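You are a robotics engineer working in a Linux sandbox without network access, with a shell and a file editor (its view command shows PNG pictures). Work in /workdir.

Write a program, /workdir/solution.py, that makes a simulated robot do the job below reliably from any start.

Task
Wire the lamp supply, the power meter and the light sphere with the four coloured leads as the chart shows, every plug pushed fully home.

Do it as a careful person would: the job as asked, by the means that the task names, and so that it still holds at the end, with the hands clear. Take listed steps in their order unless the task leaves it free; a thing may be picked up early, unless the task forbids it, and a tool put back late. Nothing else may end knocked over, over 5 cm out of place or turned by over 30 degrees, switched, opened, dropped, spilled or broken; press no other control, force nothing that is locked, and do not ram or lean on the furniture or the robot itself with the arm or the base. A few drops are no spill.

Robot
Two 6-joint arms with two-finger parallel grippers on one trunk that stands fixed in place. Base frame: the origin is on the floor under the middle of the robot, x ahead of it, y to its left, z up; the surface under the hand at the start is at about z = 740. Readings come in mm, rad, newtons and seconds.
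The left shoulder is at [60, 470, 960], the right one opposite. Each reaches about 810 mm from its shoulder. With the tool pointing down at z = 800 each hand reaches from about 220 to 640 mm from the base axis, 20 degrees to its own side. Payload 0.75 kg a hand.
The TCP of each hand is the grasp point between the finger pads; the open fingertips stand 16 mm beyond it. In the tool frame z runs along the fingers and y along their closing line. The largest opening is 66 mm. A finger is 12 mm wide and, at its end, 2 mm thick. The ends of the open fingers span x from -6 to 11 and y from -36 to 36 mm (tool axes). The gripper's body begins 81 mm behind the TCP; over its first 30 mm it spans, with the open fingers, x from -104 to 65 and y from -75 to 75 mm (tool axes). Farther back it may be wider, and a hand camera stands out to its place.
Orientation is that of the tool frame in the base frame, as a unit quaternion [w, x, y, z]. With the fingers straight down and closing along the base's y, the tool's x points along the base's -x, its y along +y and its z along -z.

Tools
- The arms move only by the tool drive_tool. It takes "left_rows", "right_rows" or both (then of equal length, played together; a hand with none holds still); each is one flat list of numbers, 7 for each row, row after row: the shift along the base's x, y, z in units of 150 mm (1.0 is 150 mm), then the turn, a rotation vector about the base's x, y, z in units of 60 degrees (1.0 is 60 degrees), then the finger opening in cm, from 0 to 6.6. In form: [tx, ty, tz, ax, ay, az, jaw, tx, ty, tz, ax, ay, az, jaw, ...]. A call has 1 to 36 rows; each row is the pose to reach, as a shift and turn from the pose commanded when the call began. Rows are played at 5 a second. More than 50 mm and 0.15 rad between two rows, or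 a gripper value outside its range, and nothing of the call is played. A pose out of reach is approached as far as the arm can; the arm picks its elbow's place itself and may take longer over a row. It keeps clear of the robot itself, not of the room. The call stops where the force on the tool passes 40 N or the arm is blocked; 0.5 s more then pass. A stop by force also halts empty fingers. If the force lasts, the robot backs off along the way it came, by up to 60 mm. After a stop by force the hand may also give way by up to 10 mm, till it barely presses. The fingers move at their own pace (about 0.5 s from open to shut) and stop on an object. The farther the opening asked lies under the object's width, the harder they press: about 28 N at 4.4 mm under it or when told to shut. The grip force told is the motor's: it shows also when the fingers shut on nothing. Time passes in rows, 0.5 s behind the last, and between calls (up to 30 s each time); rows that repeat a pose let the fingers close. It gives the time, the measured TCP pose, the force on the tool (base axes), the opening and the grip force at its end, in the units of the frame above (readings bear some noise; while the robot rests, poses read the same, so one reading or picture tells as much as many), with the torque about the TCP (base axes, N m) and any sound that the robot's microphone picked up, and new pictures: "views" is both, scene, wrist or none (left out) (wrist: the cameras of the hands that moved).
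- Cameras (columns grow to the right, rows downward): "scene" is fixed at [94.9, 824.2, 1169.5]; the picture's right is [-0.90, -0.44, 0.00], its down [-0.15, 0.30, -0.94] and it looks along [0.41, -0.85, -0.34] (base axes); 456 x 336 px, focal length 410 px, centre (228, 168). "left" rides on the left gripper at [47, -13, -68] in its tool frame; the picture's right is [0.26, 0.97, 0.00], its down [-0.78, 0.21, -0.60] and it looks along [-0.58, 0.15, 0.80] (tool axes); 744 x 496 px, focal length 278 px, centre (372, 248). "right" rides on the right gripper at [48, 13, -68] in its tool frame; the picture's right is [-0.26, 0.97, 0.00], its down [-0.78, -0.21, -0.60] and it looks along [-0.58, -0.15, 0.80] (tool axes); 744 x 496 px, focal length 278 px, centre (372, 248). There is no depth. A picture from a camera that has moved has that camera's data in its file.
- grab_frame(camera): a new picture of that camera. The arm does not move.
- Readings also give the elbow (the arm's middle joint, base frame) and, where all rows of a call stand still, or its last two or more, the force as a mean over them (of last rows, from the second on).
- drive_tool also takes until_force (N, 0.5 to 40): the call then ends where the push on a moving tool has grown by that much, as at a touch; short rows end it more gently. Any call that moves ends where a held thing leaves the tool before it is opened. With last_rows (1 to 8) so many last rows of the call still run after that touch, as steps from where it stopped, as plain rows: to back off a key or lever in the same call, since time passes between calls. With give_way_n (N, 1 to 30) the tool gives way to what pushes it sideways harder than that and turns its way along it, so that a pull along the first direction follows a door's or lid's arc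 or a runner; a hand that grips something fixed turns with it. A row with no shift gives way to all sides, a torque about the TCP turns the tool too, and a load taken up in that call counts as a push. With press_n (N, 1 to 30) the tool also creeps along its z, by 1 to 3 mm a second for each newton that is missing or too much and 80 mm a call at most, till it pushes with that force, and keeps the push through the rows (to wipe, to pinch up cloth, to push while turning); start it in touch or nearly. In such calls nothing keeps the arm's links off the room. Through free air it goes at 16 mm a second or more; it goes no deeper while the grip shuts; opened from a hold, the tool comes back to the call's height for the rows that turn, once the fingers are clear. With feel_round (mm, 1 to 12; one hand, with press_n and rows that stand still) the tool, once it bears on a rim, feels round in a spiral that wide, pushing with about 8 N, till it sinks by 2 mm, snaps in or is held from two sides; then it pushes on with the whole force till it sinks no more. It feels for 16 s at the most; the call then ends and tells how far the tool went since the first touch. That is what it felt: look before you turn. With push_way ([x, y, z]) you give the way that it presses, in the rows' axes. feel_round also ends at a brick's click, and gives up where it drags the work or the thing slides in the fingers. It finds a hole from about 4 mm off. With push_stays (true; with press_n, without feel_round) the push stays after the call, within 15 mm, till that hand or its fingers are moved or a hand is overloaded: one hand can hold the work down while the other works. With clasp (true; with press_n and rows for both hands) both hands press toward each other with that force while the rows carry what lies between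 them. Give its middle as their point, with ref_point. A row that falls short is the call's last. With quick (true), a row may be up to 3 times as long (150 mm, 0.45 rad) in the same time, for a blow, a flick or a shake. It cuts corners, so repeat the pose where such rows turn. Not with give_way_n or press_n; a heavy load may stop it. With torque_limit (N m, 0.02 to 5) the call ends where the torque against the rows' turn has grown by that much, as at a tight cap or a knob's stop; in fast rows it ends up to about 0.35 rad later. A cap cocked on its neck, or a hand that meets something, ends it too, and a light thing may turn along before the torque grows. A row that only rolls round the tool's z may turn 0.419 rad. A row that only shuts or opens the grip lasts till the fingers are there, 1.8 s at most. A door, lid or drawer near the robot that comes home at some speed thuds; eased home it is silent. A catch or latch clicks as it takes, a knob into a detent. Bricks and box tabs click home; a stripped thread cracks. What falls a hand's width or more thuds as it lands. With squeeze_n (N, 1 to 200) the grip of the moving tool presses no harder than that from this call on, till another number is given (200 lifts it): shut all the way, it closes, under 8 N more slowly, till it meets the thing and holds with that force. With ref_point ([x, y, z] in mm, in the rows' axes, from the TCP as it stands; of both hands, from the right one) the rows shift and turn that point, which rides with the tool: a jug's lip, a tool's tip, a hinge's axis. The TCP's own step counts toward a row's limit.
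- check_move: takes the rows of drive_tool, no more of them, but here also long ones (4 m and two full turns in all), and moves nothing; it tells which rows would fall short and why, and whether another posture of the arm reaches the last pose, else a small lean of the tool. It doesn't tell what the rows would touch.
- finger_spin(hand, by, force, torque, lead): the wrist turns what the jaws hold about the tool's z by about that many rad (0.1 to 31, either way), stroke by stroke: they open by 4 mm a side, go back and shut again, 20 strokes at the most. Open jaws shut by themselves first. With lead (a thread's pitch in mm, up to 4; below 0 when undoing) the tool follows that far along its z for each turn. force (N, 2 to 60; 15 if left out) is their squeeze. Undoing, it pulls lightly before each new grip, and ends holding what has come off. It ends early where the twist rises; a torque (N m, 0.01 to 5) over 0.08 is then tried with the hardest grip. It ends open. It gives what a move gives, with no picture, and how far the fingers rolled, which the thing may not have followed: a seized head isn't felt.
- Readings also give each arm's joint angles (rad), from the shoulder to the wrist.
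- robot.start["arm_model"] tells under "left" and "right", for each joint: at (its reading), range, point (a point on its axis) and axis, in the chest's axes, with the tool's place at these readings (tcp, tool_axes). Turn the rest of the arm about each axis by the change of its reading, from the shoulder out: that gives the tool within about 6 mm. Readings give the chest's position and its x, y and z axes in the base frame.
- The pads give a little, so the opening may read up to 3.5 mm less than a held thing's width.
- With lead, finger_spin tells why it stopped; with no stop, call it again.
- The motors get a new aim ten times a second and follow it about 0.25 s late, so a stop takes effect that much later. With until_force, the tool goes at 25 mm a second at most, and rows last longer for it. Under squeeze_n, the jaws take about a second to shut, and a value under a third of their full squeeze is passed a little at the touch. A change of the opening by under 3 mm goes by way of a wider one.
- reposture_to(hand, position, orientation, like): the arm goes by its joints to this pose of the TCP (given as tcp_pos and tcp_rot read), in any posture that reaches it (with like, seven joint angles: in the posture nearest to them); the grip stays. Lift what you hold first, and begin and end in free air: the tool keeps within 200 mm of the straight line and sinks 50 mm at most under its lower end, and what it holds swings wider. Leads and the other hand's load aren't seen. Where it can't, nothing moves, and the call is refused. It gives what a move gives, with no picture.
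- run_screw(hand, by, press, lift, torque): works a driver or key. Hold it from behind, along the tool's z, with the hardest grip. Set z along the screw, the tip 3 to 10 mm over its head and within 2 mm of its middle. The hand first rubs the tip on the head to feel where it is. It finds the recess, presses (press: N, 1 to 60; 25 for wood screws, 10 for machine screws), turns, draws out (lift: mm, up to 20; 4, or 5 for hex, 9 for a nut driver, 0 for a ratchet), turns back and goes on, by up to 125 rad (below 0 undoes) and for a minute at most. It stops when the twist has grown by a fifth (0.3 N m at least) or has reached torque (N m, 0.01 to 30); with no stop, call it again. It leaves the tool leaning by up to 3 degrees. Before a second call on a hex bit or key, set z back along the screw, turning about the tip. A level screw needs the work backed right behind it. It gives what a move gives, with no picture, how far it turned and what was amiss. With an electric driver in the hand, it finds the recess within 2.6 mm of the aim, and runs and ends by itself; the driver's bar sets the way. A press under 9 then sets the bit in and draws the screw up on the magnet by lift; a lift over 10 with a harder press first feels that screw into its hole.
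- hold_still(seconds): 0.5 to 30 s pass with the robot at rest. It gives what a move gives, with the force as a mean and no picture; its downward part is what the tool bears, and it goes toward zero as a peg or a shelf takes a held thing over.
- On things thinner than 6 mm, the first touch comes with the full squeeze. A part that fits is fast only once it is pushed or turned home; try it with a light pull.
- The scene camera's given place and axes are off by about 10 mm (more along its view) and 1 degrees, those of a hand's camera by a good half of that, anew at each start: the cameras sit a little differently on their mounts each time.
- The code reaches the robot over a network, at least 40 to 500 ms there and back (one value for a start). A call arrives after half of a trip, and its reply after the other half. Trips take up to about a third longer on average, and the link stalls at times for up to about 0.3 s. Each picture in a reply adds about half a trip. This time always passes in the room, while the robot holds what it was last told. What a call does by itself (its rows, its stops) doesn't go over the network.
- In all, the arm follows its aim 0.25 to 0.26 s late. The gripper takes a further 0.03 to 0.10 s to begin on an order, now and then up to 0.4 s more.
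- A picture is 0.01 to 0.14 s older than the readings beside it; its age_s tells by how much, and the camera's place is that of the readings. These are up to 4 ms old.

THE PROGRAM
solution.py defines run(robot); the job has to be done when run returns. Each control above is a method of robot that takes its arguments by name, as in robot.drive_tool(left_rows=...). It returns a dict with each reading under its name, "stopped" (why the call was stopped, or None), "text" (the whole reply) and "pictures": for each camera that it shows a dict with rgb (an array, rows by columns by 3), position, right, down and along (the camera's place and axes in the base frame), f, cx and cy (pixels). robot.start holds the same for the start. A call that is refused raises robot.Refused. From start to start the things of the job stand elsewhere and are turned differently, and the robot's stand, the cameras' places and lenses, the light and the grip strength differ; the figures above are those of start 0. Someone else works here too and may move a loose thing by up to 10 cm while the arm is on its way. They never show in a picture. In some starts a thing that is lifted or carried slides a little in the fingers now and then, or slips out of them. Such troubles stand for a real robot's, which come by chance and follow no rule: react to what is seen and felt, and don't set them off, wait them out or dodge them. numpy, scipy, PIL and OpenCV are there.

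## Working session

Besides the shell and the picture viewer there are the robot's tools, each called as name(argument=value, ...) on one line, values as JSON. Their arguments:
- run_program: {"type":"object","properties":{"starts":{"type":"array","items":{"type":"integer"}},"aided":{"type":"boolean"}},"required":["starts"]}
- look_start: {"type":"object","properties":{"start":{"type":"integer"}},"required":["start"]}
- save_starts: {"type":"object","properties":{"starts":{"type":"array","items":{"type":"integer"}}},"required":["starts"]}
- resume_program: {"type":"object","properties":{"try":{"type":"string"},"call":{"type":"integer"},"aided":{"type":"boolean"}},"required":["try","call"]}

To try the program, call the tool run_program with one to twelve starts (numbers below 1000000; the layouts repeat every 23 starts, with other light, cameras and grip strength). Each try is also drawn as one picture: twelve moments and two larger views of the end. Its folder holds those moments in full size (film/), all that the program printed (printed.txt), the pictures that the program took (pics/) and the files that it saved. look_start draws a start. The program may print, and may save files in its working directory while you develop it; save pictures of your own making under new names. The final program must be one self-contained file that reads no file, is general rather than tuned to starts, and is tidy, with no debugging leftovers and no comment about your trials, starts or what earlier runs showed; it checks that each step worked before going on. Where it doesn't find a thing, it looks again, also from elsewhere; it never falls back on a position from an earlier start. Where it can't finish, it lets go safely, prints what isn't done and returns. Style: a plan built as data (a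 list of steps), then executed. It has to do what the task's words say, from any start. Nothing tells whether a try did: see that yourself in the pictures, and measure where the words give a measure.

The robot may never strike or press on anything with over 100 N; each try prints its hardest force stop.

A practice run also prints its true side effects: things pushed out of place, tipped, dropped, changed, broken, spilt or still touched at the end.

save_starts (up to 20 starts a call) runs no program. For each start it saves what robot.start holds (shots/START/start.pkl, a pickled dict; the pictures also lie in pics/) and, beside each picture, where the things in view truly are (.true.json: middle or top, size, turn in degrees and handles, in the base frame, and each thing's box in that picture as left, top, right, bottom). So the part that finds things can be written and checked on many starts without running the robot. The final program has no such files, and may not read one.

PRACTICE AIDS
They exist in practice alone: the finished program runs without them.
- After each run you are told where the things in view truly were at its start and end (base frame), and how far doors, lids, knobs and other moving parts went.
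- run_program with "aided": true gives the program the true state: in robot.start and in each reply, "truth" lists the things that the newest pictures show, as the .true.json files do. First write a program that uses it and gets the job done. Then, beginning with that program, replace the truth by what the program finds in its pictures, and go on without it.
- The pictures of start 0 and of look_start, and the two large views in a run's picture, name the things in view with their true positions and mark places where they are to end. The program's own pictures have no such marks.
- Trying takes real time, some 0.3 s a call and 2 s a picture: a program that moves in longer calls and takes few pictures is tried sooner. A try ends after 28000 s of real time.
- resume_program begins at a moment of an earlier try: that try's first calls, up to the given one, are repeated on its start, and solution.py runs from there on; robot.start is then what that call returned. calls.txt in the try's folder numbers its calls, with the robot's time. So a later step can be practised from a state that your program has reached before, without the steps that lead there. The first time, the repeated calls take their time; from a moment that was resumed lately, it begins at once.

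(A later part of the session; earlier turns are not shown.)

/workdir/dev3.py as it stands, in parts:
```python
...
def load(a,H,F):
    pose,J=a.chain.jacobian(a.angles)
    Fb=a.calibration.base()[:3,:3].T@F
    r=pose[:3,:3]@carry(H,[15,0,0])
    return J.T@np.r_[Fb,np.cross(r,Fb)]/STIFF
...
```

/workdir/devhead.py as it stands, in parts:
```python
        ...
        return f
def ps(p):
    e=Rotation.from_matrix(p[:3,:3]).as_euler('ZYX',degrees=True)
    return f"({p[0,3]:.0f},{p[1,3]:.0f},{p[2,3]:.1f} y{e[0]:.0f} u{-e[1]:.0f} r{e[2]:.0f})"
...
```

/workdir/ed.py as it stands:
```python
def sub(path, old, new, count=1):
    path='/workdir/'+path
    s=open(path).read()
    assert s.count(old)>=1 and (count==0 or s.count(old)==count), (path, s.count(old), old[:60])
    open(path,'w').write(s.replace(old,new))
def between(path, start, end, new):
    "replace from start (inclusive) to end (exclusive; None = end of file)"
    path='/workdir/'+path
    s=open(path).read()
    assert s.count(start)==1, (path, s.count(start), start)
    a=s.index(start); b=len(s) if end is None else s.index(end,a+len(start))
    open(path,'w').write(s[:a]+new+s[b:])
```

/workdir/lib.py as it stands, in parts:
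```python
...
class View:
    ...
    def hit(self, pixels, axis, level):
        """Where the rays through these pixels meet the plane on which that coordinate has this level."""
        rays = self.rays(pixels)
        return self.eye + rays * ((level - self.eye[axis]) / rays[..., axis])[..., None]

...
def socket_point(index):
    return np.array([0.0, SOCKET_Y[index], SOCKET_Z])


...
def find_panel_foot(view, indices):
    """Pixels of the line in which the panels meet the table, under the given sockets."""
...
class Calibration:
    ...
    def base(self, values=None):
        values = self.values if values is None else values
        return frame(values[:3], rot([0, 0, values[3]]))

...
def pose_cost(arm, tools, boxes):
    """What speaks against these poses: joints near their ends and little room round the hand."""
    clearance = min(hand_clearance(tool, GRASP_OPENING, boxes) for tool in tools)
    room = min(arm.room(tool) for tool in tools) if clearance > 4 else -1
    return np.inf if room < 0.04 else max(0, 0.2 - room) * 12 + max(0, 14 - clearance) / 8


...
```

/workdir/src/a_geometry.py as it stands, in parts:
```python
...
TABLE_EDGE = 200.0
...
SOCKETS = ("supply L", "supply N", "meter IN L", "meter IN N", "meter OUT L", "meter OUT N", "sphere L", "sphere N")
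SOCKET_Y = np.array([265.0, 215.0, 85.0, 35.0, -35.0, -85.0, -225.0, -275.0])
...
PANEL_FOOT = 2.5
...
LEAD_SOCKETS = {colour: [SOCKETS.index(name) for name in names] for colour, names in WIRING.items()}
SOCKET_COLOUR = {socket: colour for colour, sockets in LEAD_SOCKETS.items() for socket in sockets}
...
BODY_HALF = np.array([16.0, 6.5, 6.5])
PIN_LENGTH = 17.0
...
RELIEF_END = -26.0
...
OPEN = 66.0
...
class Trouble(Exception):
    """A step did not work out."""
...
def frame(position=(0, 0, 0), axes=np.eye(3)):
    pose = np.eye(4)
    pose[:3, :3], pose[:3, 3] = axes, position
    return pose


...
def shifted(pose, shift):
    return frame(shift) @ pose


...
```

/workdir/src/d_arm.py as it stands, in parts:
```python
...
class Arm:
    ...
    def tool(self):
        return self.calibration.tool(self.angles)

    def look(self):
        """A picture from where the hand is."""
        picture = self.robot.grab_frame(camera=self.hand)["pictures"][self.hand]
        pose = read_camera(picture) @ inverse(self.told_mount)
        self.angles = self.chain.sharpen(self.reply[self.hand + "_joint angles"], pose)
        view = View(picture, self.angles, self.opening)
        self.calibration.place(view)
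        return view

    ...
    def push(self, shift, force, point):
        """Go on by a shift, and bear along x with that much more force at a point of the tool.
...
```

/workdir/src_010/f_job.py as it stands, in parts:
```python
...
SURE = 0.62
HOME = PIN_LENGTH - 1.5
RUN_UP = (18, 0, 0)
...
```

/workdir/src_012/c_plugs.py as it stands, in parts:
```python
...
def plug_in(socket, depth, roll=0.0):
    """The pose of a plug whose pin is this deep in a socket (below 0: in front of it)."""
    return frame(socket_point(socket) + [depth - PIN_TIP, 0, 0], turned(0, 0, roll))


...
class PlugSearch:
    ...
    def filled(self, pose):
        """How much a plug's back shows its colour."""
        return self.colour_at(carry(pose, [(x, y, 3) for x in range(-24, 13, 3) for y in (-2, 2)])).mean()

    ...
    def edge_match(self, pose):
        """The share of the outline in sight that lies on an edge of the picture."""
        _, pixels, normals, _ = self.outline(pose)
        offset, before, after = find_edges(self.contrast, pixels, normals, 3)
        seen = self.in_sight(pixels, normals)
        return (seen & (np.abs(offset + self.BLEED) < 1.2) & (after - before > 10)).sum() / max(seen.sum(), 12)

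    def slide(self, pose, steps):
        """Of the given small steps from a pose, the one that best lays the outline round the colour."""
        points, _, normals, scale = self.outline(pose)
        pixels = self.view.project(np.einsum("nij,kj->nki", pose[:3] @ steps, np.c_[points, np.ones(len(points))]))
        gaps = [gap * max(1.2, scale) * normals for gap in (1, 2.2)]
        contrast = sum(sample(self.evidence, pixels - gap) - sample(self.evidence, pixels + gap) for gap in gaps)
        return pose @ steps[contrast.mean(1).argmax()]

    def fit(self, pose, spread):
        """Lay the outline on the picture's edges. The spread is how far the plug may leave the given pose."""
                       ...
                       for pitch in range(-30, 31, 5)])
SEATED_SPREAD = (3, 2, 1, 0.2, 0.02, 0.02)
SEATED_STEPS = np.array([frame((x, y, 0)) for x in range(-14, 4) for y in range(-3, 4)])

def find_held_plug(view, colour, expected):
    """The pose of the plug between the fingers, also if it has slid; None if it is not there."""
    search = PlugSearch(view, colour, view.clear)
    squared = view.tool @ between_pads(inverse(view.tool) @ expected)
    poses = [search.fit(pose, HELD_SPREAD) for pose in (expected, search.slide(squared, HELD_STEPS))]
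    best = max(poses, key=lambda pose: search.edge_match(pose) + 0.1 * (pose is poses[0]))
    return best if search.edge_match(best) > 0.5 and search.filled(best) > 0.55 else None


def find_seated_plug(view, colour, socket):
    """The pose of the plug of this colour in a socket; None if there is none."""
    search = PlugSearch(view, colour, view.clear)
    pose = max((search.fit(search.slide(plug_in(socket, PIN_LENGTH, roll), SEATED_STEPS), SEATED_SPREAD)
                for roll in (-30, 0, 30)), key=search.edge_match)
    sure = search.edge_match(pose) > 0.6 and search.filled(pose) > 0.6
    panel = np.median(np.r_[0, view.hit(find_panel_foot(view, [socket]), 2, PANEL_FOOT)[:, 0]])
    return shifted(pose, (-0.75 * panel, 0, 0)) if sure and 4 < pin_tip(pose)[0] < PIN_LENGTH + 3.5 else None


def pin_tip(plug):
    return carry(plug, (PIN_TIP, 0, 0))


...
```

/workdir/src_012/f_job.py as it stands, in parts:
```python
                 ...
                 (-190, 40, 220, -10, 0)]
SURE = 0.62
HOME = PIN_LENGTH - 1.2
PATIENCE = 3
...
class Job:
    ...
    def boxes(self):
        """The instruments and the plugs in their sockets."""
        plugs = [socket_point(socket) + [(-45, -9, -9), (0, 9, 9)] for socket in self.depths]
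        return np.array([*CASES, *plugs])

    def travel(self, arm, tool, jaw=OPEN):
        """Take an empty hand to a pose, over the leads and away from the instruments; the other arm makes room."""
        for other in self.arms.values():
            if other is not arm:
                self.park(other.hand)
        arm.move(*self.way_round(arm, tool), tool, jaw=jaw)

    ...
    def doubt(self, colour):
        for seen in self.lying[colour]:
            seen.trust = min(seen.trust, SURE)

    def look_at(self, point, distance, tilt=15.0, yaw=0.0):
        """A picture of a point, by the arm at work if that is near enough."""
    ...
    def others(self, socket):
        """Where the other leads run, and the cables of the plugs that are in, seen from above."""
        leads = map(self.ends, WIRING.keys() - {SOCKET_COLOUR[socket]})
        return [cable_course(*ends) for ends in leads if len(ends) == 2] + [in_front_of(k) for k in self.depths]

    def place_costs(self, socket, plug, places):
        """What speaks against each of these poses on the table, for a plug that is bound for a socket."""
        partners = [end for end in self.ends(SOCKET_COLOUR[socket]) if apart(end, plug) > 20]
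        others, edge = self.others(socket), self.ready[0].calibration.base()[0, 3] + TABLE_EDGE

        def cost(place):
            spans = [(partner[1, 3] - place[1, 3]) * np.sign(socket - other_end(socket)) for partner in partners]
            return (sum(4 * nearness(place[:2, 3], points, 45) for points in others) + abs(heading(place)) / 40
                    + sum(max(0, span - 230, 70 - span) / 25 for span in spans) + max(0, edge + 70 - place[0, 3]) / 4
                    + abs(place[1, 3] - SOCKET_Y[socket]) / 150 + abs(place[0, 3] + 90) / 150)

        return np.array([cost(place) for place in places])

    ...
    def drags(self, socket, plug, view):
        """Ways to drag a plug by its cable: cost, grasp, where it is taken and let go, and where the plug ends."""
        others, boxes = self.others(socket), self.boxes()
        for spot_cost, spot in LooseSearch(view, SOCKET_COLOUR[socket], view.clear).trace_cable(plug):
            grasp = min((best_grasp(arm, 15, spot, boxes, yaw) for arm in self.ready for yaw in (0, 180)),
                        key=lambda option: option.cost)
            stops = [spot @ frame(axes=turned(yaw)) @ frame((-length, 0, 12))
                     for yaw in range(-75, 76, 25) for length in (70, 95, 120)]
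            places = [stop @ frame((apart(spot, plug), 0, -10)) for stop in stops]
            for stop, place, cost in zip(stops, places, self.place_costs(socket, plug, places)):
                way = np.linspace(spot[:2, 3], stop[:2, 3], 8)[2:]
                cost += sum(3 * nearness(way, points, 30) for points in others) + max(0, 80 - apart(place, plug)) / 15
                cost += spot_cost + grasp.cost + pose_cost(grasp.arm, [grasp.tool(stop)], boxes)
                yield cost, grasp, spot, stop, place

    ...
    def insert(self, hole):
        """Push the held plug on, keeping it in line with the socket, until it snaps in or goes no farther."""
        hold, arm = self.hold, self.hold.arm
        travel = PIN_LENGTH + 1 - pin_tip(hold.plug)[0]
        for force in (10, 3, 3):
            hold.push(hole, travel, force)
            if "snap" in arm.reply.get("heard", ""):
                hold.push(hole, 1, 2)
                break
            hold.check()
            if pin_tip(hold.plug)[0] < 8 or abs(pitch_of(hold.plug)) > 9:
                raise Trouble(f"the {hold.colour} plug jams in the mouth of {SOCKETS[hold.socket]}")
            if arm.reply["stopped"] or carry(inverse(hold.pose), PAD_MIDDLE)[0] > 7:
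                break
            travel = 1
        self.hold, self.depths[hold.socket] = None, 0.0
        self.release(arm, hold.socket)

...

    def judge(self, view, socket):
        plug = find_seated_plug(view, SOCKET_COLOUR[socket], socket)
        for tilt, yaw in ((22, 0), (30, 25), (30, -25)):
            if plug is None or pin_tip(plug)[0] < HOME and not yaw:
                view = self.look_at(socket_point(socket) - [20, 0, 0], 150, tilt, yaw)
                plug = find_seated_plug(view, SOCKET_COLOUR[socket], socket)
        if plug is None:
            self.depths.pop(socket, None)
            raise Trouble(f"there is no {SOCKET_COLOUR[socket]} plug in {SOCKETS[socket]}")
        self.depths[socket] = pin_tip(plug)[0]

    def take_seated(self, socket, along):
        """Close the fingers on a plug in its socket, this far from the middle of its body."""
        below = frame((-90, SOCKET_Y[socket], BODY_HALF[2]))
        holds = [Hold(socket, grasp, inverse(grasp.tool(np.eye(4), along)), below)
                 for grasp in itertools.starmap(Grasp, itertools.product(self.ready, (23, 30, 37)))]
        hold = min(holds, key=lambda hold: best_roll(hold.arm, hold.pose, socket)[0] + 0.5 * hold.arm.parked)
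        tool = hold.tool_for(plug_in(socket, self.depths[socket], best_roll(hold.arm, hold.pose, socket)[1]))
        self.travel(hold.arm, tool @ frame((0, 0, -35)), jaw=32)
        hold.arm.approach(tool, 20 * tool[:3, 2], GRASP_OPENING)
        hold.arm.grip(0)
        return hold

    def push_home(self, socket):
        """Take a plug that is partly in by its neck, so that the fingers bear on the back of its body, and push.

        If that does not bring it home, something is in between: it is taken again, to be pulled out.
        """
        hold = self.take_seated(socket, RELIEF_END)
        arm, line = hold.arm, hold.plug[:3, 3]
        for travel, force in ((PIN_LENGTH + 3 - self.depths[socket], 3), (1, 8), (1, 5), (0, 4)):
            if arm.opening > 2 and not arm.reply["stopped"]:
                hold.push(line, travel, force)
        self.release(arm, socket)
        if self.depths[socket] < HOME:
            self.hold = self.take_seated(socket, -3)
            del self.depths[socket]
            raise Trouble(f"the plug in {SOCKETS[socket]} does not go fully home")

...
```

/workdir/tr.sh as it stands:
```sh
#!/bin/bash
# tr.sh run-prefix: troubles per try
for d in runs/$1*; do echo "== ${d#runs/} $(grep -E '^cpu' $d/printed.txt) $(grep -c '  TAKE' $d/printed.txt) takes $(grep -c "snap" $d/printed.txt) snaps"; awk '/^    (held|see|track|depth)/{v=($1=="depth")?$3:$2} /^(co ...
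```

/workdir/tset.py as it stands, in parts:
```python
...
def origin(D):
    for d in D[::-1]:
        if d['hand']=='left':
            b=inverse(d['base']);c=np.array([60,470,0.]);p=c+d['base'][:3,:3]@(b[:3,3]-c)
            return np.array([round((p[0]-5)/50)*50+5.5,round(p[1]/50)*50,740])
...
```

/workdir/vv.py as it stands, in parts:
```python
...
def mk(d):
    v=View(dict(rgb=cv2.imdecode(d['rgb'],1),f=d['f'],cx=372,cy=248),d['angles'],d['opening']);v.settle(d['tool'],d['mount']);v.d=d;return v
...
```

```bash
cd /workdir && python3 - <<'EOF'
from ed import *
between('src/c_plugs.py','SEATED_SPREAD = ','def find_held_plug','''

''')
between('src/c_plugs.py','def find_seated_plug','def pin_tip','''class SeatedSearch(PlugSearch):
    """Leaves out the front edge of a plug, which merges with the ring of its socket."""
    SPREAD = (3, 2, 1, 0.2, 0.02, 0.02)
    STEPS = np.array([frame((x, y, 0)) for x in range(-14, 4) for y in range(-3, 4)])

    def outline(self, pose):
        points, pixels, normals, scale = super().outline(pose)
        rear = points[:, 0] < BODY_HALF[0] - 3
        return points[rear], pixels[rear], normals[rear], scale


def find_seated_plug(view, colour, socket):
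    """The pose of the plug of this colour in a socket; None if there is none."""
    search = SeatedSearch(view, colour, view.clear)
    pose = max((search.fit(search.slide(plug_in(socket, PIN_LENGTH, roll), search.STEPS), search.SPREAD)
                for roll in (-30, 0, 30)), key=search.edge_match)
    sure = search.edge_match(pose) > 0.6 and search.filled(pose) > 0.6
    panel = np.median(np.r_[0, view.hit(find_panel_foot(view, [socket]), 2, PANEL_FOOT)[:, 0]])
    return shifted(pose, (-0.75 * panel, 0, 0)) if sure and 4 < pin_tip(pose)[0] < PIN_LENGTH + 3.5 else None


''')
sub('src/f_job.py','HOME = PIN_LENGTH - 1.2','HOME = PIN_LENGTH - 1.5')
between('src/f_job.py','    def judge(self, view, socket):','    def take_seated','''    def judge(self, view, socket):
        """Measure how deep the plug in a socket sits; from more places if this picture leaves any doubt."""
        more = (self.look_at(socket_point(socket) - [20, 0, 0], *place) for place in SOCKET_LOOKS)
        depths = []
        for picture in itertools.chain([view], more):
            plug = find_seated_plug(picture, SOCKET_COLOUR[socket], socket)
            depths += [] if plug is None else [pin_tip(plug)[0]]
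            if depths and np.median(depths) > HOME + 0.6:
                break
        if not depths:
            self.depths.pop(socket, None)
            raise Trouble(f"there is no {SOCKET_COLOUR[socket]} plug in {SOCKETS[socket]}")
        self.depths[socket] = np.median(depths)

''')
sub('src/f_job.py','''SURE = 0.62
''','''# Places to look at a plug in its socket from: distance, tilt, yaw.
SOCKET_LOOKS = [(150, 22, 0), (150, 30, 25), (150, 30, -25)]
SURE = 0.62
''')
sub('src/f_job.py','''        hold = self.take_seated(socket, RELIEF_END)
        arm, line = hold.arm, hold.plug[:3, 3]
        for travel, force in ((PIN_LENGTH + 3 - self.depths[socket], 3), (1, 8), (1, 5), (0, 4)):
            if arm.opening > 2 and not arm.reply["stopped"]:
                hold.push(line, travel, force)
''','''        hold = self.take_seated(socket, RELIEF_END + 2.5)
        arm = hold.arm
        for travel, force in ((PIN_LENGTH + 3 - self.depths[socket], 3), (1, 8), (1, 5)):
            if arm.opening > 2 and not arm.reply["stopped"] and not arm.heard("snap"):
                hold.push(hold.plug[:3, 3], travel, force)
''')
sub('src/f_job.py','''if "snap" in arm.reply.get("heard", ""):''','''if arm.heard("snap"):''')
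sub('src/d_arm.py','''    def look(self):''','''    def heard(self, sound):
        return sound in self.reply.get("heard", "")

    def look(self):''')
EOF
grep -n "self.force\|\.force" src/*.py; grep -n "PUSH_HOME" -A14 runs/012_start102/printed.txt | sed -E 's/\[ +/[/g; s/  +/ /g' | cut -c1-140 | head -50
```

```text
src/d_arm.py:55:        self.force = np.array(reply.get(self.hand + "_mean force", reply[self.hand + "_force"]))
53: PUSH_HOME 5
54- down err [0.9 3. 2.1] tips 51.2 F [-4.3 -4.2 1.7]
55- down err [0.8 0.8 1.5] tips 39.4 F [-5.7 -8.4 3.2]
56- down err [1. 1.6 1.1] tips 39.5 F [-6. -6.5 3.5]
57- grip 6.6 tips [-43.7 -83.9 39.4] [-4.5 -4.1 2.8]
58- push [2.1 0. 0. ] 3 went [-0.1 -0.1 -0.7] F [-11.6 -9.7 3.1]
59- push [1. 0.1 0.6] 8 went [0. -0.4 -0.1] F [-19.1 -9.8 2.8]
60- push [1. 0.4 0.7] 5 went [0.1 -0.1 0.2] F [-25.5 -12.4 2.5]
61- push [0. 0.6 0.6] 4 went [0.1 -0.2 0.1] F [-28.7 -10.9 2.5]
62- depth 5 29 17.5
63- depth 5 30 17.2
64-connect meter OUT N: done
65- TAKE 6 yellow (-38,-244,6.6 y14 u0 r-5) right tilt 35 roll -10 yaw 0.0 cost 1.6 call 80
66- see 31 hover yellow(-38,-243,6.7 y15 u0 r2)
67- down err [0.5 -1.7 -1.1] tips 11.1 F [-3.7 -3. 3.2]
--
90: PUSH_HOME 6
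91- down err [1. 1.8 -0.8] tips 48.4 F [-4.3 -3.3 2.6]
92- down err [1.3 1.3 -0.9] tips 39.8 F [-5.2 -3.6 3.1]
93- grip 6.6 tips [-44.4 -225. 39.8] [-7.4 -5.7 3. ]
94- push [3.1 0. 0. ] 3 went [-0. 0.1 -0.7] F [-13.3 -6.3 5.7]
95- push [1. -0.1 0.5] 8 went [0.1 -0.4 -0.3] F [-23.6 -9.2 6.5]
96- push [1. 0.2 0.8] 5 went [0.1 -0.4 -0.1] F [-28.5 -9.2 5.6]
97- push [0. 0.5 0.9] 4 went [0.1 -0.1 0.5] F [-32.9 -9.7 4.3]
98- depth 6 43 16.2
99- depth 6 44 16.8
100-connect sphere L: done
101- see 45 look_ red(-121,26,6.9 y-6 u0 r-3) yellow(-70,-117,7.0 y15 u0 r1) blue(-108,-172,6.3 y-10 u-0 r-0)
102- TAKE 7 blue (-108,-172,6.3 y-10 u-0 r-0) right tilt 41 roll 0 yaw 0.0 cost 1.5 call 125
103- see 46 hover yellow(-72,-117,7.5 y15 u-0 r-1) blue(-109,-171,7.2 y-9 u-1 r0)
104- down err [1.9 -0.1 0.4] tips 14.1 F [-2.9 -3.5 4.2]
--
126: PUSH_HOME 7
127- down err [0.2 0.6 -0.8] tips 48.3 F [-5.1 -3.4 3.2]
128- down err [-0.8 0.4 -0.9] tips 39.9 F [-5.3 -2.1 2.5]
129- grip 6.4 tips [-44.6 -274.9 39.9] [-5.8 -3. 3. ]
130- push [2.3 0. 0. ] 3 went [0.2 -0.1 -0.3] F [-12.3 -4.9 4.6]
131- push [1. 0.1 0.4] 8 went [0.1 -0.5 0. ] F [-21.4 -6.2 5.2]
132- push [1. 0.5 0.5] 5 went [0.2 -0.3 0.2] F [-27.8 -6.9 4.8]
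133- push [0. 0.8 0.3] 4 went [0.1 -0.1 0.3] F [-29.9 -7.8 3.7]
134- depth 7 58 16.8
135- depth 7 59 17.3
136-connect sphere N: done
137- TAKE 4 yellow (-72,-117,7.5 y15 u-0 r-1) right tilt 23 roll 0 yaw 0.0 cost 0.9 call 168
138- see 60 hover yellow(-70,-118,7.1 y14 u-1 r-0)
139- down err [0.8 -4.3 -2.6] tips 11.0 F [-2.4 -2.3 2.1]
140- track 61 (-70,-118,6.7 y14 u-1 r0)
--
159: PUSH_HOME 4
160- down err [1.6 0.8 6. ] tips 55.1 F [-6.7 -7.7 2.6]
```

```bash
cd /workdir && python3 - <<'EOF'
from ed import *
sub('src/d_arm.py','''        self.force = np.array(reply.get(self.hand + "_mean force", reply[self.hand + "_force"]))
''','')
sub('devhead.py','def ps(p):','''Arm.force=property(lambda a:np.array(a.reply.get(a.hand+'_mean force',a.reply[a.hand+'_force'])))
def ps(p):''')
sub('src/f_job.py','''        others, edge = self.others(socket), self.ready[0].calibration.base()[0, 3] + TABLE_EDGE
''','''        others, edge = self.others(socket), self.table_edge()
''')
sub('src/f_job.py','''    def travel(self, arm, tool, jaw=OPEN):''','''    def table_edge(self):
        return self.ready[0].calibration.base()[0, 3] + TABLE_EDGE

    def travel(self, arm, tool, jaw=OPEN):''')
sub('src/f_job.py','''                cost += spot_cost + grasp.cost + pose_cost(grasp.arm, [grasp.tool(stop)], boxes)
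                yield cost, grasp, spot, stop, place''','''                cost += pose_cost(grasp.arm, [grasp.tool(stop)], boxes) + max(0, edge + 60 - stop[0, 3]) / 10
                yield cost + spot_cost + grasp.cost, grasp, spot, stop, place''')
sub('src/f_job.py','''        others, boxes = self.others(socket), self.boxes()
''','''        others, boxes, edge = self.others(socket), self.boxes(), self.table_edge()
''')
EOF
./build.sh devhead.py && python3 undefined.py; awk 'length>120{print FILENAME": "FNR}' src/*.py
cat > t10.py <<'EOF'
from tset import *
from multiprocessing import Pool
cv2.setNumThreads(1)
def one(r):
    D=load(r);o=origin(D);E=[]
    for d in D:
        if 'socket' not in d or not d['truth']: continue
        k=d['socket'];T=[t for t in d['truth'] if t['name']==d['colour']+' plug' and abs(t['centre'][1]-o[1]-SOCKET_Y[k])<5 and abs(t['centre'][2]-785)<3]
        if not T: continue
        p=find_seated_plug(mk(d),d['colour'],k)
        E.append([k,17+T[0]['centre'][0]-(o[0]-13.5),d['tag'].startswith('release'),np.nan if p is None else pin_tip(p)[0]])
    return E
if __name__=='__main__':
    R=np.array(sum(Pool(2).map(one,[r[5:] for r in sorted(glob.glob('runs/01[012]_*'))]),[]));np.set_printoptions(precision=2)
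    for rel in (0,1):
      for c,s in LEAD_SOCKETS.items():
        A=R[np.isin(R[:,0],s)&(R[:,1]>=17)&(R[:,2]==rel),3];print('release' if rel else 'look',c,len(A),'%.2f %.2f'%(np.nanmean(A),np.nanstd(A)),np.sort(A)[:4],np.isnan(A).sum())
    print('short',R[R[:,1]<17][:,1:])
EOF
time python3 t10.py
```

```text
undefined set()
unused {'__str__'}
look red 71 17.32 0.51 [16.28 16.52 16.59 16.6 ] 0
look black 72 17.34 0.39 [16.09 16.19 16.52 16.66] 4
look yellow 70 16.71 0.41 [15.63 15.97 16.   16.02] 1
look blue 69 17.52 0.45 [16.39 16.42 16.67 16.93] 1
release red 53 17.34 0.60 [15.52 16.39 16.47 16.63] 0
release black 53 17.79 0.64 [15.58 16.16 16.17 17.06] 2
release yellow 51 16.67 0.71 [14.64 15.29 15.51 15.73] 0
release blue 51 17.38 0.54 [16.31 16.41 16.44 16.48] 1
short [[16.    1.   16.79]
 [16.    0.   16.35]
 [16.    0.   16.24]
 [15.    1.   15.59]
 [15.    0.   14.02]
 [14.    1.   13.84]
 [14.    0.   13.95]
 [14.    1.   13.16]
 [14.    0.   13.89]
 [15.    1.   14.43]
 [15.    0.   14.38]
 [16.    1.   17.06]
 [16.    0.   16.67]
 [16.    0.   16.46]
 [16.    0.   16.46]
 [15.    0.   14.64]
 [15.    0.   14.85]
 [15.    1.   14.  ]
 [15.    0.   14.5 ]
 [15.    1.   14.92]
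 [15.    0.   14.71]
 [15.    1.   15.11]
 [15.    0.   14.86]
 [16.    0.   16.46]
 [15.    0.   14.75]
 [15.    0.   14.83]
 [15.    1.   15.45]
 [15.    0.   14.57]
 [15.    1.   14.96]
 [15.    0.   14.64]
 [15.    1.   14.82]
 [15.    0.   14.72]
 [16.    0.   16.58]
 [16.    0.   16.68]
 [15.    0.   14.57]
 [15.    0.   14.87]
 [14.    1.   14.63]
 [14.    0.   14.36]
 [15.    1.   14.57]
 [15.    0.   14.69]
 [15.    1.   14.91]
 [15.    0.   14.77]
 [16.    0.   16.4 ]
 [15.    0.   14.37]
 [15.    0.   14.65]
 [14.    1.   14.82]
 [14.    0.   14.5 ]
 [16.    0.   16.35]
 [16.    0.   16.1 ]
 [16.    0.   16.28]]
real	0m16.933s
user	0m24.826s
sys	0m5.048s
```

run_program(starts=[129,133,135,137,121,126,132,116,117,119,123,134])

```text
start 129: the program ran to its end; ended at 476 s after 320 calls; force stops 1, the hardest at 48 N; side effects: none; picture: runs/013_start129/film.png
truly, at the start (base frame, mm): red lead middle [280.0, -4.0, 743.0]; red plug middle [393.0, 36.0, 746.0], turned -103.0 degrees; red plug middle [364.0, -90.0, 747.0], turned -103.0 degrees; black lead middle [300.0, 304.0, 743.0]; black plug middle [417.0, 332.0, 746.0], turned -109.0 degrees; black plug middle [374.0, 210.0, 746.0], turned -109.0 degrees; yellow lead middle [372.0, -361.0, 743.0]; yellow plug middle [428.0, -256.0, 746.0], turned -61.0 degrees; yellow plug middle [492.0, -369.0, 746.0], turned -61.0 degrees; blue lead middle [351.0, -118.0, 743.0]; blue plug middle [421.0, -21.0, 746.0], turned -69.0 degrees; blue plug middle [468.0, -142.0, 746.0], turned -69.0 degrees
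truly, at the end (base frame, mm): red lead middle [349.0, 172.0, 765.0]; red plug middle [441.0, 265.0, 785.0], turned -90.0 degrees; red plug middle [443.0, 85.0, 785.0], turned -90.0 degrees; black lead middle [352.0, 135.0, 771.0]; black plug middle [442.0, 215.0, 785.0], turned -90.0 degrees; black plug middle [442.0, 35.0, 785.0], turned -91.0 degrees; yellow lead middle [352.0, -138.0, 769.0]; yellow plug middle [442.0, -35.0, 785.0], turned -90.0 degrees; yellow plug middle [442.0, -225.0, 785.0], turned -90.0 degrees; blue lead middle [353.0, -169.0, 768.0]; blue plug middle [442.0, -85.0, 785.0], turned -90.0 degrees; blue plug middle [442.0, -275.0, 785.0], turned -91.0 degrees

start 133: the program ran to its end; ended at 545 s after 339 calls; force stops 0; side effects: none; picture: runs/013_start133/film.png
truly, at the start (base frame, mm): red lead middle [241.0, 84.0, 744.0]; red plug middle [336.0, 158.0, 746.0], turned -85.0 degrees; red plug middle [348.0, 28.0, 746.0], turned -85.0 degrees; black lead middle [272.0, 294.0, 743.0]; black plug middle [381.0, 344.0, 746.0], turned -98.0 degrees; black plug middle [363.0, 216.0, 746.0], turned -98.0 degrees; yellow lead middle [296.0, -296.0, 743.0]; yellow plug middle [400.0, -237.0, 746.0], turned -93.0 degrees; yellow plug middle [393.0, -367.0, 746.0], turned -93.0 degrees; blue lead middle [282.0, 48.0, 743.0]; blue plug middle [391.0, 99.0, 746.0], turned -97.0 degrees; blue plug middle [374.0, -30.0, 746.0], turned -98.0 degrees
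truly, at the end (base frame, mm): red lead middle [349.0, 175.0, 769.0]; red plug middle [443.0, 265.0, 785.0], turned -90.0 degrees; red plug middle [443.0, 85.0, 785.0], turned -90.0 degrees; black lead middle [350.0, 121.0, 772.0]; black plug middle [442.0, 215.0, 785.0], turned -89.0 degrees; black plug middle [442.0, 35.0, 785.0], turned -90.0 degrees; yellow lead middle [351.0, -131.0, 768.0]; yellow plug middle [442.0, -35.0, 785.0], turned -90.0 degrees; yellow plug middle [442.0, -225.0, 785.0], turned -90.0 degrees; blue lead middle [355.0, -165.0, 765.0]; blue plug middle [442.0, -85.0, 785.0], turned -90.0 degrees; blue plug middle [442.0, -275.0, 785.0], turned -91.0 degrees

start 135: the program ran to its end; ended at 647 s after 363 calls; force stops 0; side effects: none; picture: runs/013_start135/film.png
truly, at the start (base frame, mm): red lead middle [342.0, 21.0, 743.0]; red plug middle [459.0, 48.0, 746.0], turned -110.0 degrees; red plug middle [415.0, -74.0, 746.0], turned -110.0 degrees; black lead middle [263.0, 155.0, 743.0]; black plug middle [360.0, 226.0, 746.0], turned -86.0 degrees; black plug middle [368.0, 96.0, 746.0], turned -86.0 degrees; yellow lead middle [320.0, -423.0, 743.0]; yellow plug middle [407.0, -340.0, 746.0], turned -79.0 degrees; yellow plug middle [431.0, -468.0, 746.0], turned -79.0 degrees; blue lead middle [257.0, -146.0, 743.0]; blue plug middle [375.0, -125.0, 746.0], turned -113.0 degrees; wiring chart middle [782.0, -41.0, 903.0], turned -105.0 degrees
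truly, at the end (base frame, mm): red lead middle [355.0, 53.0, 772.0]; red plug middle [442.0, 165.0, 785.0], turned -89.0 degrees; red plug middle [442.0, -15.0, 785.0], turned -90.0 degrees; black lead middle [349.0, 34.0, 770.0]; black plug middle [442.0, 115.0, 785.0], turned -90.0 degrees; black plug middle [442.0, -65.0, 785.0], turned -90.0 degrees; yellow lead middle [349.0, -232.0, 779.0]; yellow plug middle [442.0, -135.0, 785.0], turned -90.0 degrees; yellow plug middle [442.0, -325.0, 785.0], turned -89.0 degrees; blue lead middle [351.0, -280.0, 769.0]; blue plug middle [442.0, -185.0, 785.0], turned -90.0 degrees; blue plug middle [442.0, -375.0, 785.0], turned -90.0 degrees

start 137: the program ran to its end; ended at 585 s after 375 calls; force stops 0; side effects: none; picture: runs/013_start137/film.png
truly, at the start (base frame, mm): red lead middle [258.0, 30.0, 744.0]; red plug middle [373.0, 61.0, 746.0], turned -108.0 degrees; red plug middle [334.0, -63.0, 747.0], turned -109.0 degrees; black lead middle [247.0, 243.0, 743.0]; black plug middle [323.0, 335.0, 746.0], turned -72.0 degrees; black plug middle [363.0, 211.0, 746.0], turned -72.0 degrees; yellow lead middle [248.0, -230.0, 743.0]; yellow plug middle [364.0, -203.0, 746.0], turned -109.0 degrees; yellow plug middle [321.0, -325.0, 746.0], turned -109.0 degrees; blue lead middle [307.0, -78.0, 743.0]; blue plug middle [396.0, 3.0, 746.0], turned -81.0 degrees; blue plug middle [417.0, -125.0, 746.0], turned -81.0 degrees
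truly, at the end (base frame, mm): red lead middle [352.0, 162.0, 768.0]; red plug middle [442.0, 265.0, 785.0], turned -89.0 degrees; red plug middle [442.0, 85.0, 785.0], turned -90.0 degrees; black lead middle [350.0, 135.0, 768.0]; black plug middle [442.0, 215.0, 785.0], turned -90.0 degrees; black plug middle [442.0, 35.0, 785.0], turned -90.0 degrees; yellow lead middle [350.0, -132.0, 770.0]; yellow plug middle [442.0, -36.0, 785.0], turned -87.0 degrees; yellow plug middle [442.0, -225.0, 785.0], turned -91.0 degrees; blue lead middle [403.0, -135.0, 783.0]; blue plug middle [442.0, -85.0, 785.0], turned -91.0 degrees; blue plug middle [442.0, -274.0, 785.0], turned -93.0 degrees

start 121: the program ran to its end; ended at 572 s after 363 calls; force stops 0; side effects: none; picture: runs/013_start121/film.png
truly, at the start (base frame, mm): red lead middle [281.0, -146.0, 744.0]; red plug middle [375.0, -72.0, 746.0], turned -84.0 degrees; red plug middle [389.0, -201.0, 746.0], turned -85.0 degrees; black lead middle [277.0, 89.0, 743.0]; black plug middle [387.0, 137.0, 746.0], turned -99.0 degrees; black plug middle [366.0, 9.0, 746.0], turned -99.0 degrees; yellow lead middle [296.0, -389.0, 743.0]; yellow plug middle [404.0, -337.0, 746.0], turned -97.0 degrees; yellow plug middle [388.0, -466.0, 746.0], turned -97.0 degrees; blue lead middle [310.0, -219.0, 743.0]; blue plug middle [388.0, -129.0, 746.0], turned -74.0 degrees; blue plug middle [425.0, -254.0, 746.0], turned -74.0 degrees
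truly, at the end (base frame, mm): red lead middle [397.0, 74.0, 773.0]; red plug middle [492.0, 165.0, 785.0], turned -90.0 degrees; red plug middle [492.0, -15.0, 785.0], turned -90.0 degrees; black lead middle [399.0, 28.0, 774.0]; black plug middle [492.0, 115.0, 785.0], turned -90.0 degrees; black plug middle [492.0, -65.0, 785.0], turned -91.0 degrees; yellow lead middle [401.0, -230.0, 770.0]; yellow plug middle [492.0, -135.0, 785.0], turned -90.0 degrees; yellow plug middle [492.0, -325.0, 785.0], turned -91.0 degrees; blue lead middle [404.0, -283.0, 768.0]; blue plug middle [492.0, -185.0, 785.0], turned -90.0 degrees; blue plug middle [492.0, -375.0, 785.0], turned -90.0 degrees

start 126: the program ran to its end; ended at 465 s after 311 calls; force stops 0; side effects: none; picture: runs/013_start126/film.png
truly, at the start (base frame, mm): red lead middle [329.0, -64.0, 744.0]; red plug middle [448.0, -56.0, 746.0], turned -120.0 degrees; red plug middle [383.0, -172.0, 747.0], turned -121.0 degrees; black lead middle [292.0, 117.0, 743.0]; black plug middle [375.0, 205.0, 746.0], turned -76.0 degrees; black plug middle [406.0, 78.0, 746.0], turned -76.0 degrees; yellow lead middle [330.0, -416.0, 743.0]; yellow plug middle [423.0, -342.0, 746.0], turned -85.0 degrees; yellow plug middle [436.0, -471.0, 746.0], turned -85.0 degrees; blue lead middle [351.0, -177.0, 743.0]; blue plug middle [454.0, -114.0, 746.0], turned -91.0 degrees; blue plug middle [451.0, -244.0, 746.0], turned -91.0 degrees
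truly, at the end (base frame, mm): red lead middle [411.0, 47.0, 778.0]; red plug middle [492.0, 164.0, 785.0], turned -89.0 degrees; red plug middle [492.0, -15.0, 785.0], turned -90.0 degrees; black lead middle [399.0, 30.0, 768.0]; black plug middle [492.0, 115.0, 785.0], turned -90.0 degrees; black plug middle [492.0, -65.0, 785.0], turned -90.0 degrees; yellow lead middle [402.0, -241.0, 771.0]; yellow plug middle [492.0, -135.0, 785.0], turned -89.0 degrees; yellow plug middle [492.0, -325.0, 785.0], turned -90.0 degrees; blue lead middle [403.0, -269.0, 769.0]; blue plug middle [492.0, -185.0, 785.0], turned -90.0 degrees; blue plug middle [492.0, -375.0, 785.0], turned -90.0 degrees

start 132: the program ran to its end; ended at 587 s after 368 calls; force stops 0; side effects: none; picture: runs/013_start132/film.png
truly, at the start (base frame, mm): red lead middle [323.0, 18.0, 743.0]; red plug middle [447.0, 45.0, 746.0], turned -116.0 degrees; red plug middle [390.0, -72.0, 746.0], turned -116.0 degrees; black lead middle [274.0, 151.0, 743.0]; black plug middle [382.0, 204.0, 746.0], turned -97.0 degrees; black plug middle [366.0, 75.0, 746.0], turned -97.0 degrees; yellow lead middle [305.0, -246.0, 744.0]; yellow plug middle [412.0, -193.0, 746.0], turned -97.0 degrees; yellow plug middle [398.0, -322.0, 746.0], turned -96.0 degrees; blue lead middle [318.0, -168.0, 743.0]; blue plug middle [429.0, -122.0, 746.0], turned -100.0 degrees; blue plug middle [405.0, -250.0, 746.0], turned -100.0 degrees
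truly, at the end (base frame, mm): red lead middle [399.0, 66.0, 769.0]; red plug middle [492.0, 165.0, 785.0], turned -90.0 degrees; red plug middle [492.0, -15.0, 785.0], turned -90.0 degrees; black lead middle [401.0, 32.0, 769.0]; black plug middle [492.0, 115.0, 785.0], turned -90.0 degrees; black plug middle [492.0, -65.0, 785.0], turned -90.0 degrees; yellow lead middle [402.0, -231.0, 766.0]; yellow plug middle [492.0, -135.0, 785.0], turned -90.0 degrees; yellow plug middle [493.0, -325.0, 785.0], turned -90.0 degrees; blue lead middle [402.0, -281.0, 770.0]; blue plug middle [492.0, -185.0, 785.0], turned -90.0 degrees; blue plug middle [492.0, -375.0, 785.0], turned -90.0 degrees

start 116: the program ran to its end; ended at 495 s after 283 calls; force stops 0; side effects: none; picture: runs/013_start116/film.png
truly, at the start (base frame, mm): red lead middle [402.0, 67.0, 744.0]; red plug middle [510.0, 121.0, 746.0], turned -96.0 degrees; red plug middle [495.0, -9.0, 746.0], turned -96.0 degrees; black lead middle [324.0, 349.0, 743.0]; black plug middle [444.0, 363.0, 746.0], turned -116.0 degrees; black plug middle [387.0, 247.0, 746.0], turned -116.0 degrees; yellow lead middle [353.0, -91.0, 744.0]; yellow plug middle [470.0, -66.0, 746.0], turned -110.0 degrees; yellow plug middle [424.0, -187.0, 746.0], turned -111.0 degrees; blue lead middle [402.0, -40.0, 743.0]; blue plug middle [504.0, 24.0, 746.0], turned -91.0 degrees; blue plug middle [502.0, -106.0, 746.0], turned -91.0 degrees
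truly, at the end (base frame, mm): red lead middle [449.0, 223.0, 767.0]; red plug middle [542.0, 315.0, 785.0], turned -90.0 degrees; red plug middle [542.0, 135.0, 785.0], turned -90.0 degrees; black lead middle [450.0, 175.0, 766.0]; black plug middle [542.0, 265.0, 785.0], turned -90.0 degrees; black plug middle [542.0, 85.0, 785.0], turned -90.0 degrees; yellow lead middle [452.0, -89.0, 771.0]; yellow plug middle [542.0, 15.0, 785.0], turned -90.0 degrees; yellow plug middle [542.0, -175.0, 785.0], turned -90.0 degrees; blue lead middle [453.0, -118.0, 768.0]; blue plug middle [542.0, -35.0, 785.0], turned -90.0 degrees; blue plug middle [542.0, -225.0, 785.0], turned -90.0 degrees

start 117: the program ran to its end; ended at 429 s after 301 calls; force stops 0; side effects: none; picture: runs/013_start117/film.png
truly, at the start (base frame, mm): red lead middle [275.0, 66.0, 744.0]; red plug middle [394.0, 74.0, 746.0], turned -119.0 degrees; red plug middle [332.0, -40.0, 746.0], turned -119.0 degrees; black lead middle [322.0, 220.0, 743.0]; black plug middle [403.0, 308.0, 746.0], turned -75.0 degrees; black plug middle [436.0, 182.0, 746.0], turned -75.0 degrees; yellow lead middle [293.0, -286.0, 743.0]; yellow plug middle [359.0, -186.0, 746.0], turned -66.0 degrees; yellow plug middle [411.0, -306.0, 746.0], turned -66.0 degrees; blue lead middle [252.0, -30.0, 743.0]; blue plug middle [356.0, 29.0, 746.0], turned -93.0 degrees; blue plug middle [348.0, -101.0, 746.0], turned -93.0 degrees
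truly, at the end (base frame, mm): red lead middle [351.0, 219.0, 764.0]; red plug middle [443.0, 315.0, 785.0], turned -90.0 degrees; red plug middle [442.0, 135.0, 785.0], turned -90.0 degrees; black lead middle [353.0, 184.0, 765.0]; black plug middle [443.0, 265.0, 785.0], turned -90.0 degrees; black plug middle [442.0, 85.0, 785.0], turned -90.0 degrees; yellow lead middle [349.0, -80.0, 778.0]; yellow plug middle [442.0, 15.0, 785.0], turned -90.0 degrees; yellow plug middle [442.0, -175.0, 785.0], turned -90.0 degrees; blue lead middle [354.0, -127.0, 768.0]; blue plug middle [442.0, -35.0, 785.0], turned -90.0 degrees; blue plug middle [442.0, -225.0, 785.0], turned -90.0 degrees

start 119: the program ran to its end; ended at 452 s after 324 calls; force stops 0; side effects: none; picture: runs/013_start119/film.png
truly, at the start (base frame, mm): red lead middle [329.0, 63.0, 744.0]; red plug middle [433.0, 123.0, 746.0], turned -93.0 degrees; red plug middle [427.0, -7.0, 746.0], turned -92.0 degrees; black lead middle [345.0, 138.0, 743.0]; black plug middle [459.0, 176.0, 746.0], turned -105.0 degrees; black plug middle [426.0, 50.0, 746.0], turned -104.0 degrees; yellow lead middle [317.0, -338.0, 743.0]; yellow plug middle [401.0, -253.0, 746.0], turned -77.0 degrees; yellow plug middle [430.0, -379.0, 746.0], turned -77.0 degrees; blue lead middle [354.0, -125.0, 743.0]; blue plug middle [461.0, -72.0, 746.0], turned -96.0 degrees; blue plug middle [447.0, -201.0, 746.0], turned -96.0 degrees
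truly, at the end (base frame, mm): red lead middle [399.0, 125.0, 769.0]; red plug middle [493.0, 215.0, 785.0], turned -90.0 degrees; red plug middle [493.0, 35.0, 785.0], turned -90.0 degrees; black lead middle [403.0, 71.0, 769.0]; black plug middle [492.0, 165.0, 785.0], turned -90.0 degrees; black plug middle [492.0, -15.0, 785.0], turned -90.0 degrees; yellow lead middle [402.0, -190.0, 770.0]; yellow plug middle [492.0, -85.0, 785.0], turned -89.0 degrees; yellow plug middle [492.0, -275.0, 785.0], turned -90.0 degrees; blue lead middle [403.0, -219.0, 768.0]; blue plug middle [492.0, -135.0, 785.0], turned -90.0 degrees; blue plug middle [492.0, -325.0, 785.0], turned -90.0 degrees

start 123: the program ran to its end; ended at 584 s after 336 calls; force stops 0; side effects: none; picture: runs/013_start123/film.png
truly, at the start (base frame, mm): red lead middle [385.0, -8.0, 743.0]; red plug middle [477.0, 68.0, 746.0], turned -83.0 degrees; red plug middle [493.0, -61.0, 746.0], turned -83.0 degrees; black lead middle [419.0, 366.0, 743.0]; black plug middle [517.0, 436.0, 746.0], turned -87.0 degrees; black plug middle [523.0, 306.0, 746.0], turned -87.0 degrees; yellow lead middle [408.0, -218.0, 743.0]; yellow plug middle [525.0, -193.0, 746.0], turned -111.0 degrees; yellow plug middle [479.0, -314.0, 746.0], turned -111.0 degrees; blue lead middle [319.0, 51.0, 744.0]; blue plug middle [411.0, 127.0, 746.0], turned -83.0 degrees; blue plug middle [427.0, -2.0, 747.0], turned -83.0 degrees
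truly, at the end (base frame, mm): red lead middle [449.0, 225.0, 770.0]; red plug middle [543.0, 315.0, 785.0], turned -90.0 degrees; red plug middle [543.0, 135.0, 785.0], turned -90.0 degrees; black lead middle [449.0, 175.0, 768.0]; black plug middle [542.0, 265.0, 785.0], turned -90.0 degrees; black plug middle [542.0, 85.0, 785.0], turned -90.0 degrees; yellow lead middle [451.0, -83.0, 767.0]; yellow plug middle [542.0, 14.0, 785.0], turned -88.0 degrees; yellow plug middle [542.0, -175.0, 785.0], turned -90.0 degrees; blue lead middle [501.0, -85.0, 783.0]; blue plug middle [542.0, -35.0, 785.0], turned -91.0 degrees; blue plug middle [542.0, -224.0, 785.0], turned -92.0 degrees

start 134: the program ran to its end; ended at 719 s after 404 calls; force stops 1, the hardest at 40 N; side effects: none; picture: runs/013_start134/film.png
truly, at the start (base frame, mm): red lead middle [394.0, -91.0, 743.0]; red plug middle [476.0, -3.0, 746.0], turned -76.0 degrees; red plug middle [508.0, -129.0, 746.0], turned -76.0 degrees; black lead middle [390.0, 205.0, 743.0]; black plug middle [477.0, 289.0, 746.0], turned -79.0 degrees; black plug middle [502.0, 161.0, 746.0], turned -79.0 degrees; yellow lead middle [321.0, -275.0, 742.0]; yellow plug middle [440.0, -268.0, 746.0], turned -120.0 degrees; yellow plug middle [375.0, -381.0, 746.0], turned -120.0 degrees; blue lead middle [315.0, -22.0, 743.0]; blue plug middle [420.0, 35.0, 746.0], turned -94.0 degrees; blue plug middle [411.0, -95.0, 747.0], turned -94.0 degrees
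truly, at the end (base frame, mm): red lead middle [453.0, 123.0, 771.0]; red plug middle [542.0, 215.0, 785.0], turned -90.0 degrees; red plug middle [542.0, 35.0, 785.0], turned -90.0 degrees; black lead middle [450.0, 81.0, 769.0]; black plug middle [542.0, 165.0, 785.0], turned -90.0 degrees; black plug middle [541.0, -15.0, 785.0], turned -90.0 degrees; yellow lead middle [451.0, -180.0, 770.0]; yellow plug middle [542.0, -85.0, 785.0], turned -90.0 degrees; yellow plug middle [542.0, -275.0, 785.0], turned -90.0 degrees; blue lead middle [451.0, -228.0, 767.0]; blue plug middle [542.0, -135.0, 785.0], turned -90.0 degrees; blue plug middle [542.0, -325.0, 785.0], turned -90.0 degrees
```

```bash
cd /workdir; ./tr.sh 013 | cut -c1-200; grep -L "All eight" runs/013*/printed.txt
```

```text
== 013_start116 cpu 29 calls 283 views 118 8 takes 8 snaps
== 013_start117 cpu 30 calls 301 views 121 9 takes 8 snaps
  v97 connect sphere N: another lead lies over the blue plug
  v97   DRAW_OUT 7
  v98   DRAWN (-173,-229,7.0 y75 u-0 r0)
== 013_start119 cpu 35 calls 324 views 130 10 takes 8 snaps
  v51 connect meter IN N: another lead lies over the black plug
  v51   DRAW_OUT 3
  v55   DRAWN (-178,108,7.0 y11 u-0 r0)
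  v98 connect sphere L: the yellow plug sits badly in the fingers
== 013_start121 cpu 37 calls 363 views 140 11 takes 8 snaps
  v56 connect meter IN N: another lead hangs over the black plug
  v56   DRAW_OUT 3
  v59   DRAWN (-196,123,7.0 y-9 u-0 r0)
  v68 connect meter IN N: the black plug sits badly in the fingers
  v118 connect sphere N: another lead lies over the blue plug
  v118   DRAW_OUT 7
  v119   DRAWN (-176,-180,7.0 y10 u-0 r0)
== 013_start123 cpu 32 calls 336 views 135 9 takes 8 snaps
  v94 connect meter OUT L: another lead hangs over the yellow plug
  v94   DRAW_OUT 4
  v97   DRAWN (-92,-201,7.0 y-46 u-0 r0)
== 013_start126 cpu 30 calls 311 views 131 10 takes 8 snaps
  v53 connect meter IN N: the right hand cannot reach [-112.  175.   51.]
  v81 connect meter OUT L: the yellow plug needs another grasp
== 013_start129 cpu 31 calls 320 views 123 9 takes 8 snaps
  v49       !call 121 stopped in row 9 (left hand): the force on the tool passed its limit at 48 N (th 
  v49 connect supply N: the left hand met something on its way
  v49   DRAW_OUT 1
  v50   DRAWN (-83,217,7.0 y5 u-0 r0)
  v99 connect sphere N: the blue plug lies where no hand can take it
  v99   DRAW_OUT 7
  v99   DRAWN (-54,-166,7.0 y-23 u-0 r0)
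== 013_start132 cpu 40 calls 368 views 138 11 takes 8 snaps
  v51 connect meter IN N: another lead lies over the black plug
  v51   DRAW_OUT 3
  v52   DRAWN (-217,133,7.0 y49 u-0 r0)
  v93 connect meter OUT N: another lead hangs over the blue plug
  v93   DRAW_OUT 5
  v96   DRAWN (-175,-5,7.0 y-9 u-0 r0)
  v114 connect sphere N: another lead lies over the blue plug
  v114   DRAW_OUT 7
  v115   DRAWN (-198,-146,7.0 y-3 u-0 r0)
== 013_start133 cpu 38 calls 339 views 133 10 takes 8 snaps
  v76 connect sphere L: another lead lies over the yellow plug
  v76   DRAW_OUT 6
  v77   DRAWN (-102,-200,7.0 y-85 u-0 r0)
  v94 connect meter IN N: another lead lies over the black plug
  v94   DRAW_OUT 3
  v96   DRAWN (-171,238,7.0 y62 u-0 r0)
== 013_start134 cpu 47 calls 404 views 151 11 takes 8 snaps
  v66 connect supply N: another lead lies over the black plug
  v66   DRAW_OUT 1
  v67       !call 171 stopped in row 19 (left hand): the force on the tool passed its limit at 40 N (t 
  v67 connect supply N: the left hand met something on its way
  v67   DRAW_OUT 1
  v69   DRAWN (-130,219,7.0 y8 u-0 r0)
  v87 connect meter IN L: another lead hangs over the red plug
  v87   DRAW_OUT 2
  v91   DRAWN (-211,103,7.0 y0 u-0 r0)
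  v111 connect meter OUT L: another lead lies over the yellow plug
  v111   DRAW_OUT 4
  v113   DRAWN (-205,-185,7.0 y-3 u-0 r0)
== 013_start135 cpu 35 calls 363 views 141 10 takes 8 snaps
  v16 connect supply L: another lead hangs over the red plug
  v16   DRAW_OUT 0
  v19   DRAWN (-81,142,7.0 y32 u-0 r0)
  v19       !call 62  {'left hand out of reach, approached as fa': 'row 9 (row 9: the arm is stretched; short by 4.0
  v32       !call 91  {'left hand out of reach, approached as fa': 'row 11 (row 11: the arm is stretched; short by 5
  v104 connect meter OUT L: the yellow plug sits badly in the fingers
  v118 connect sphere L: the yellow plug lies where no hand can take it
  v118   DRAW_OUT 6
  v118   DRAWN (-91,-204,7.0 y-77 u-0 r0)
== 013_start137 cpu 30 calls 375 views 155 10 takes 7 snaps
  v53 connect meter OUT N: the blue plug is not where it was
  v124   PUSH_HOME 1
  v128 connect supply N: the plug in supply N does not go fully home
```

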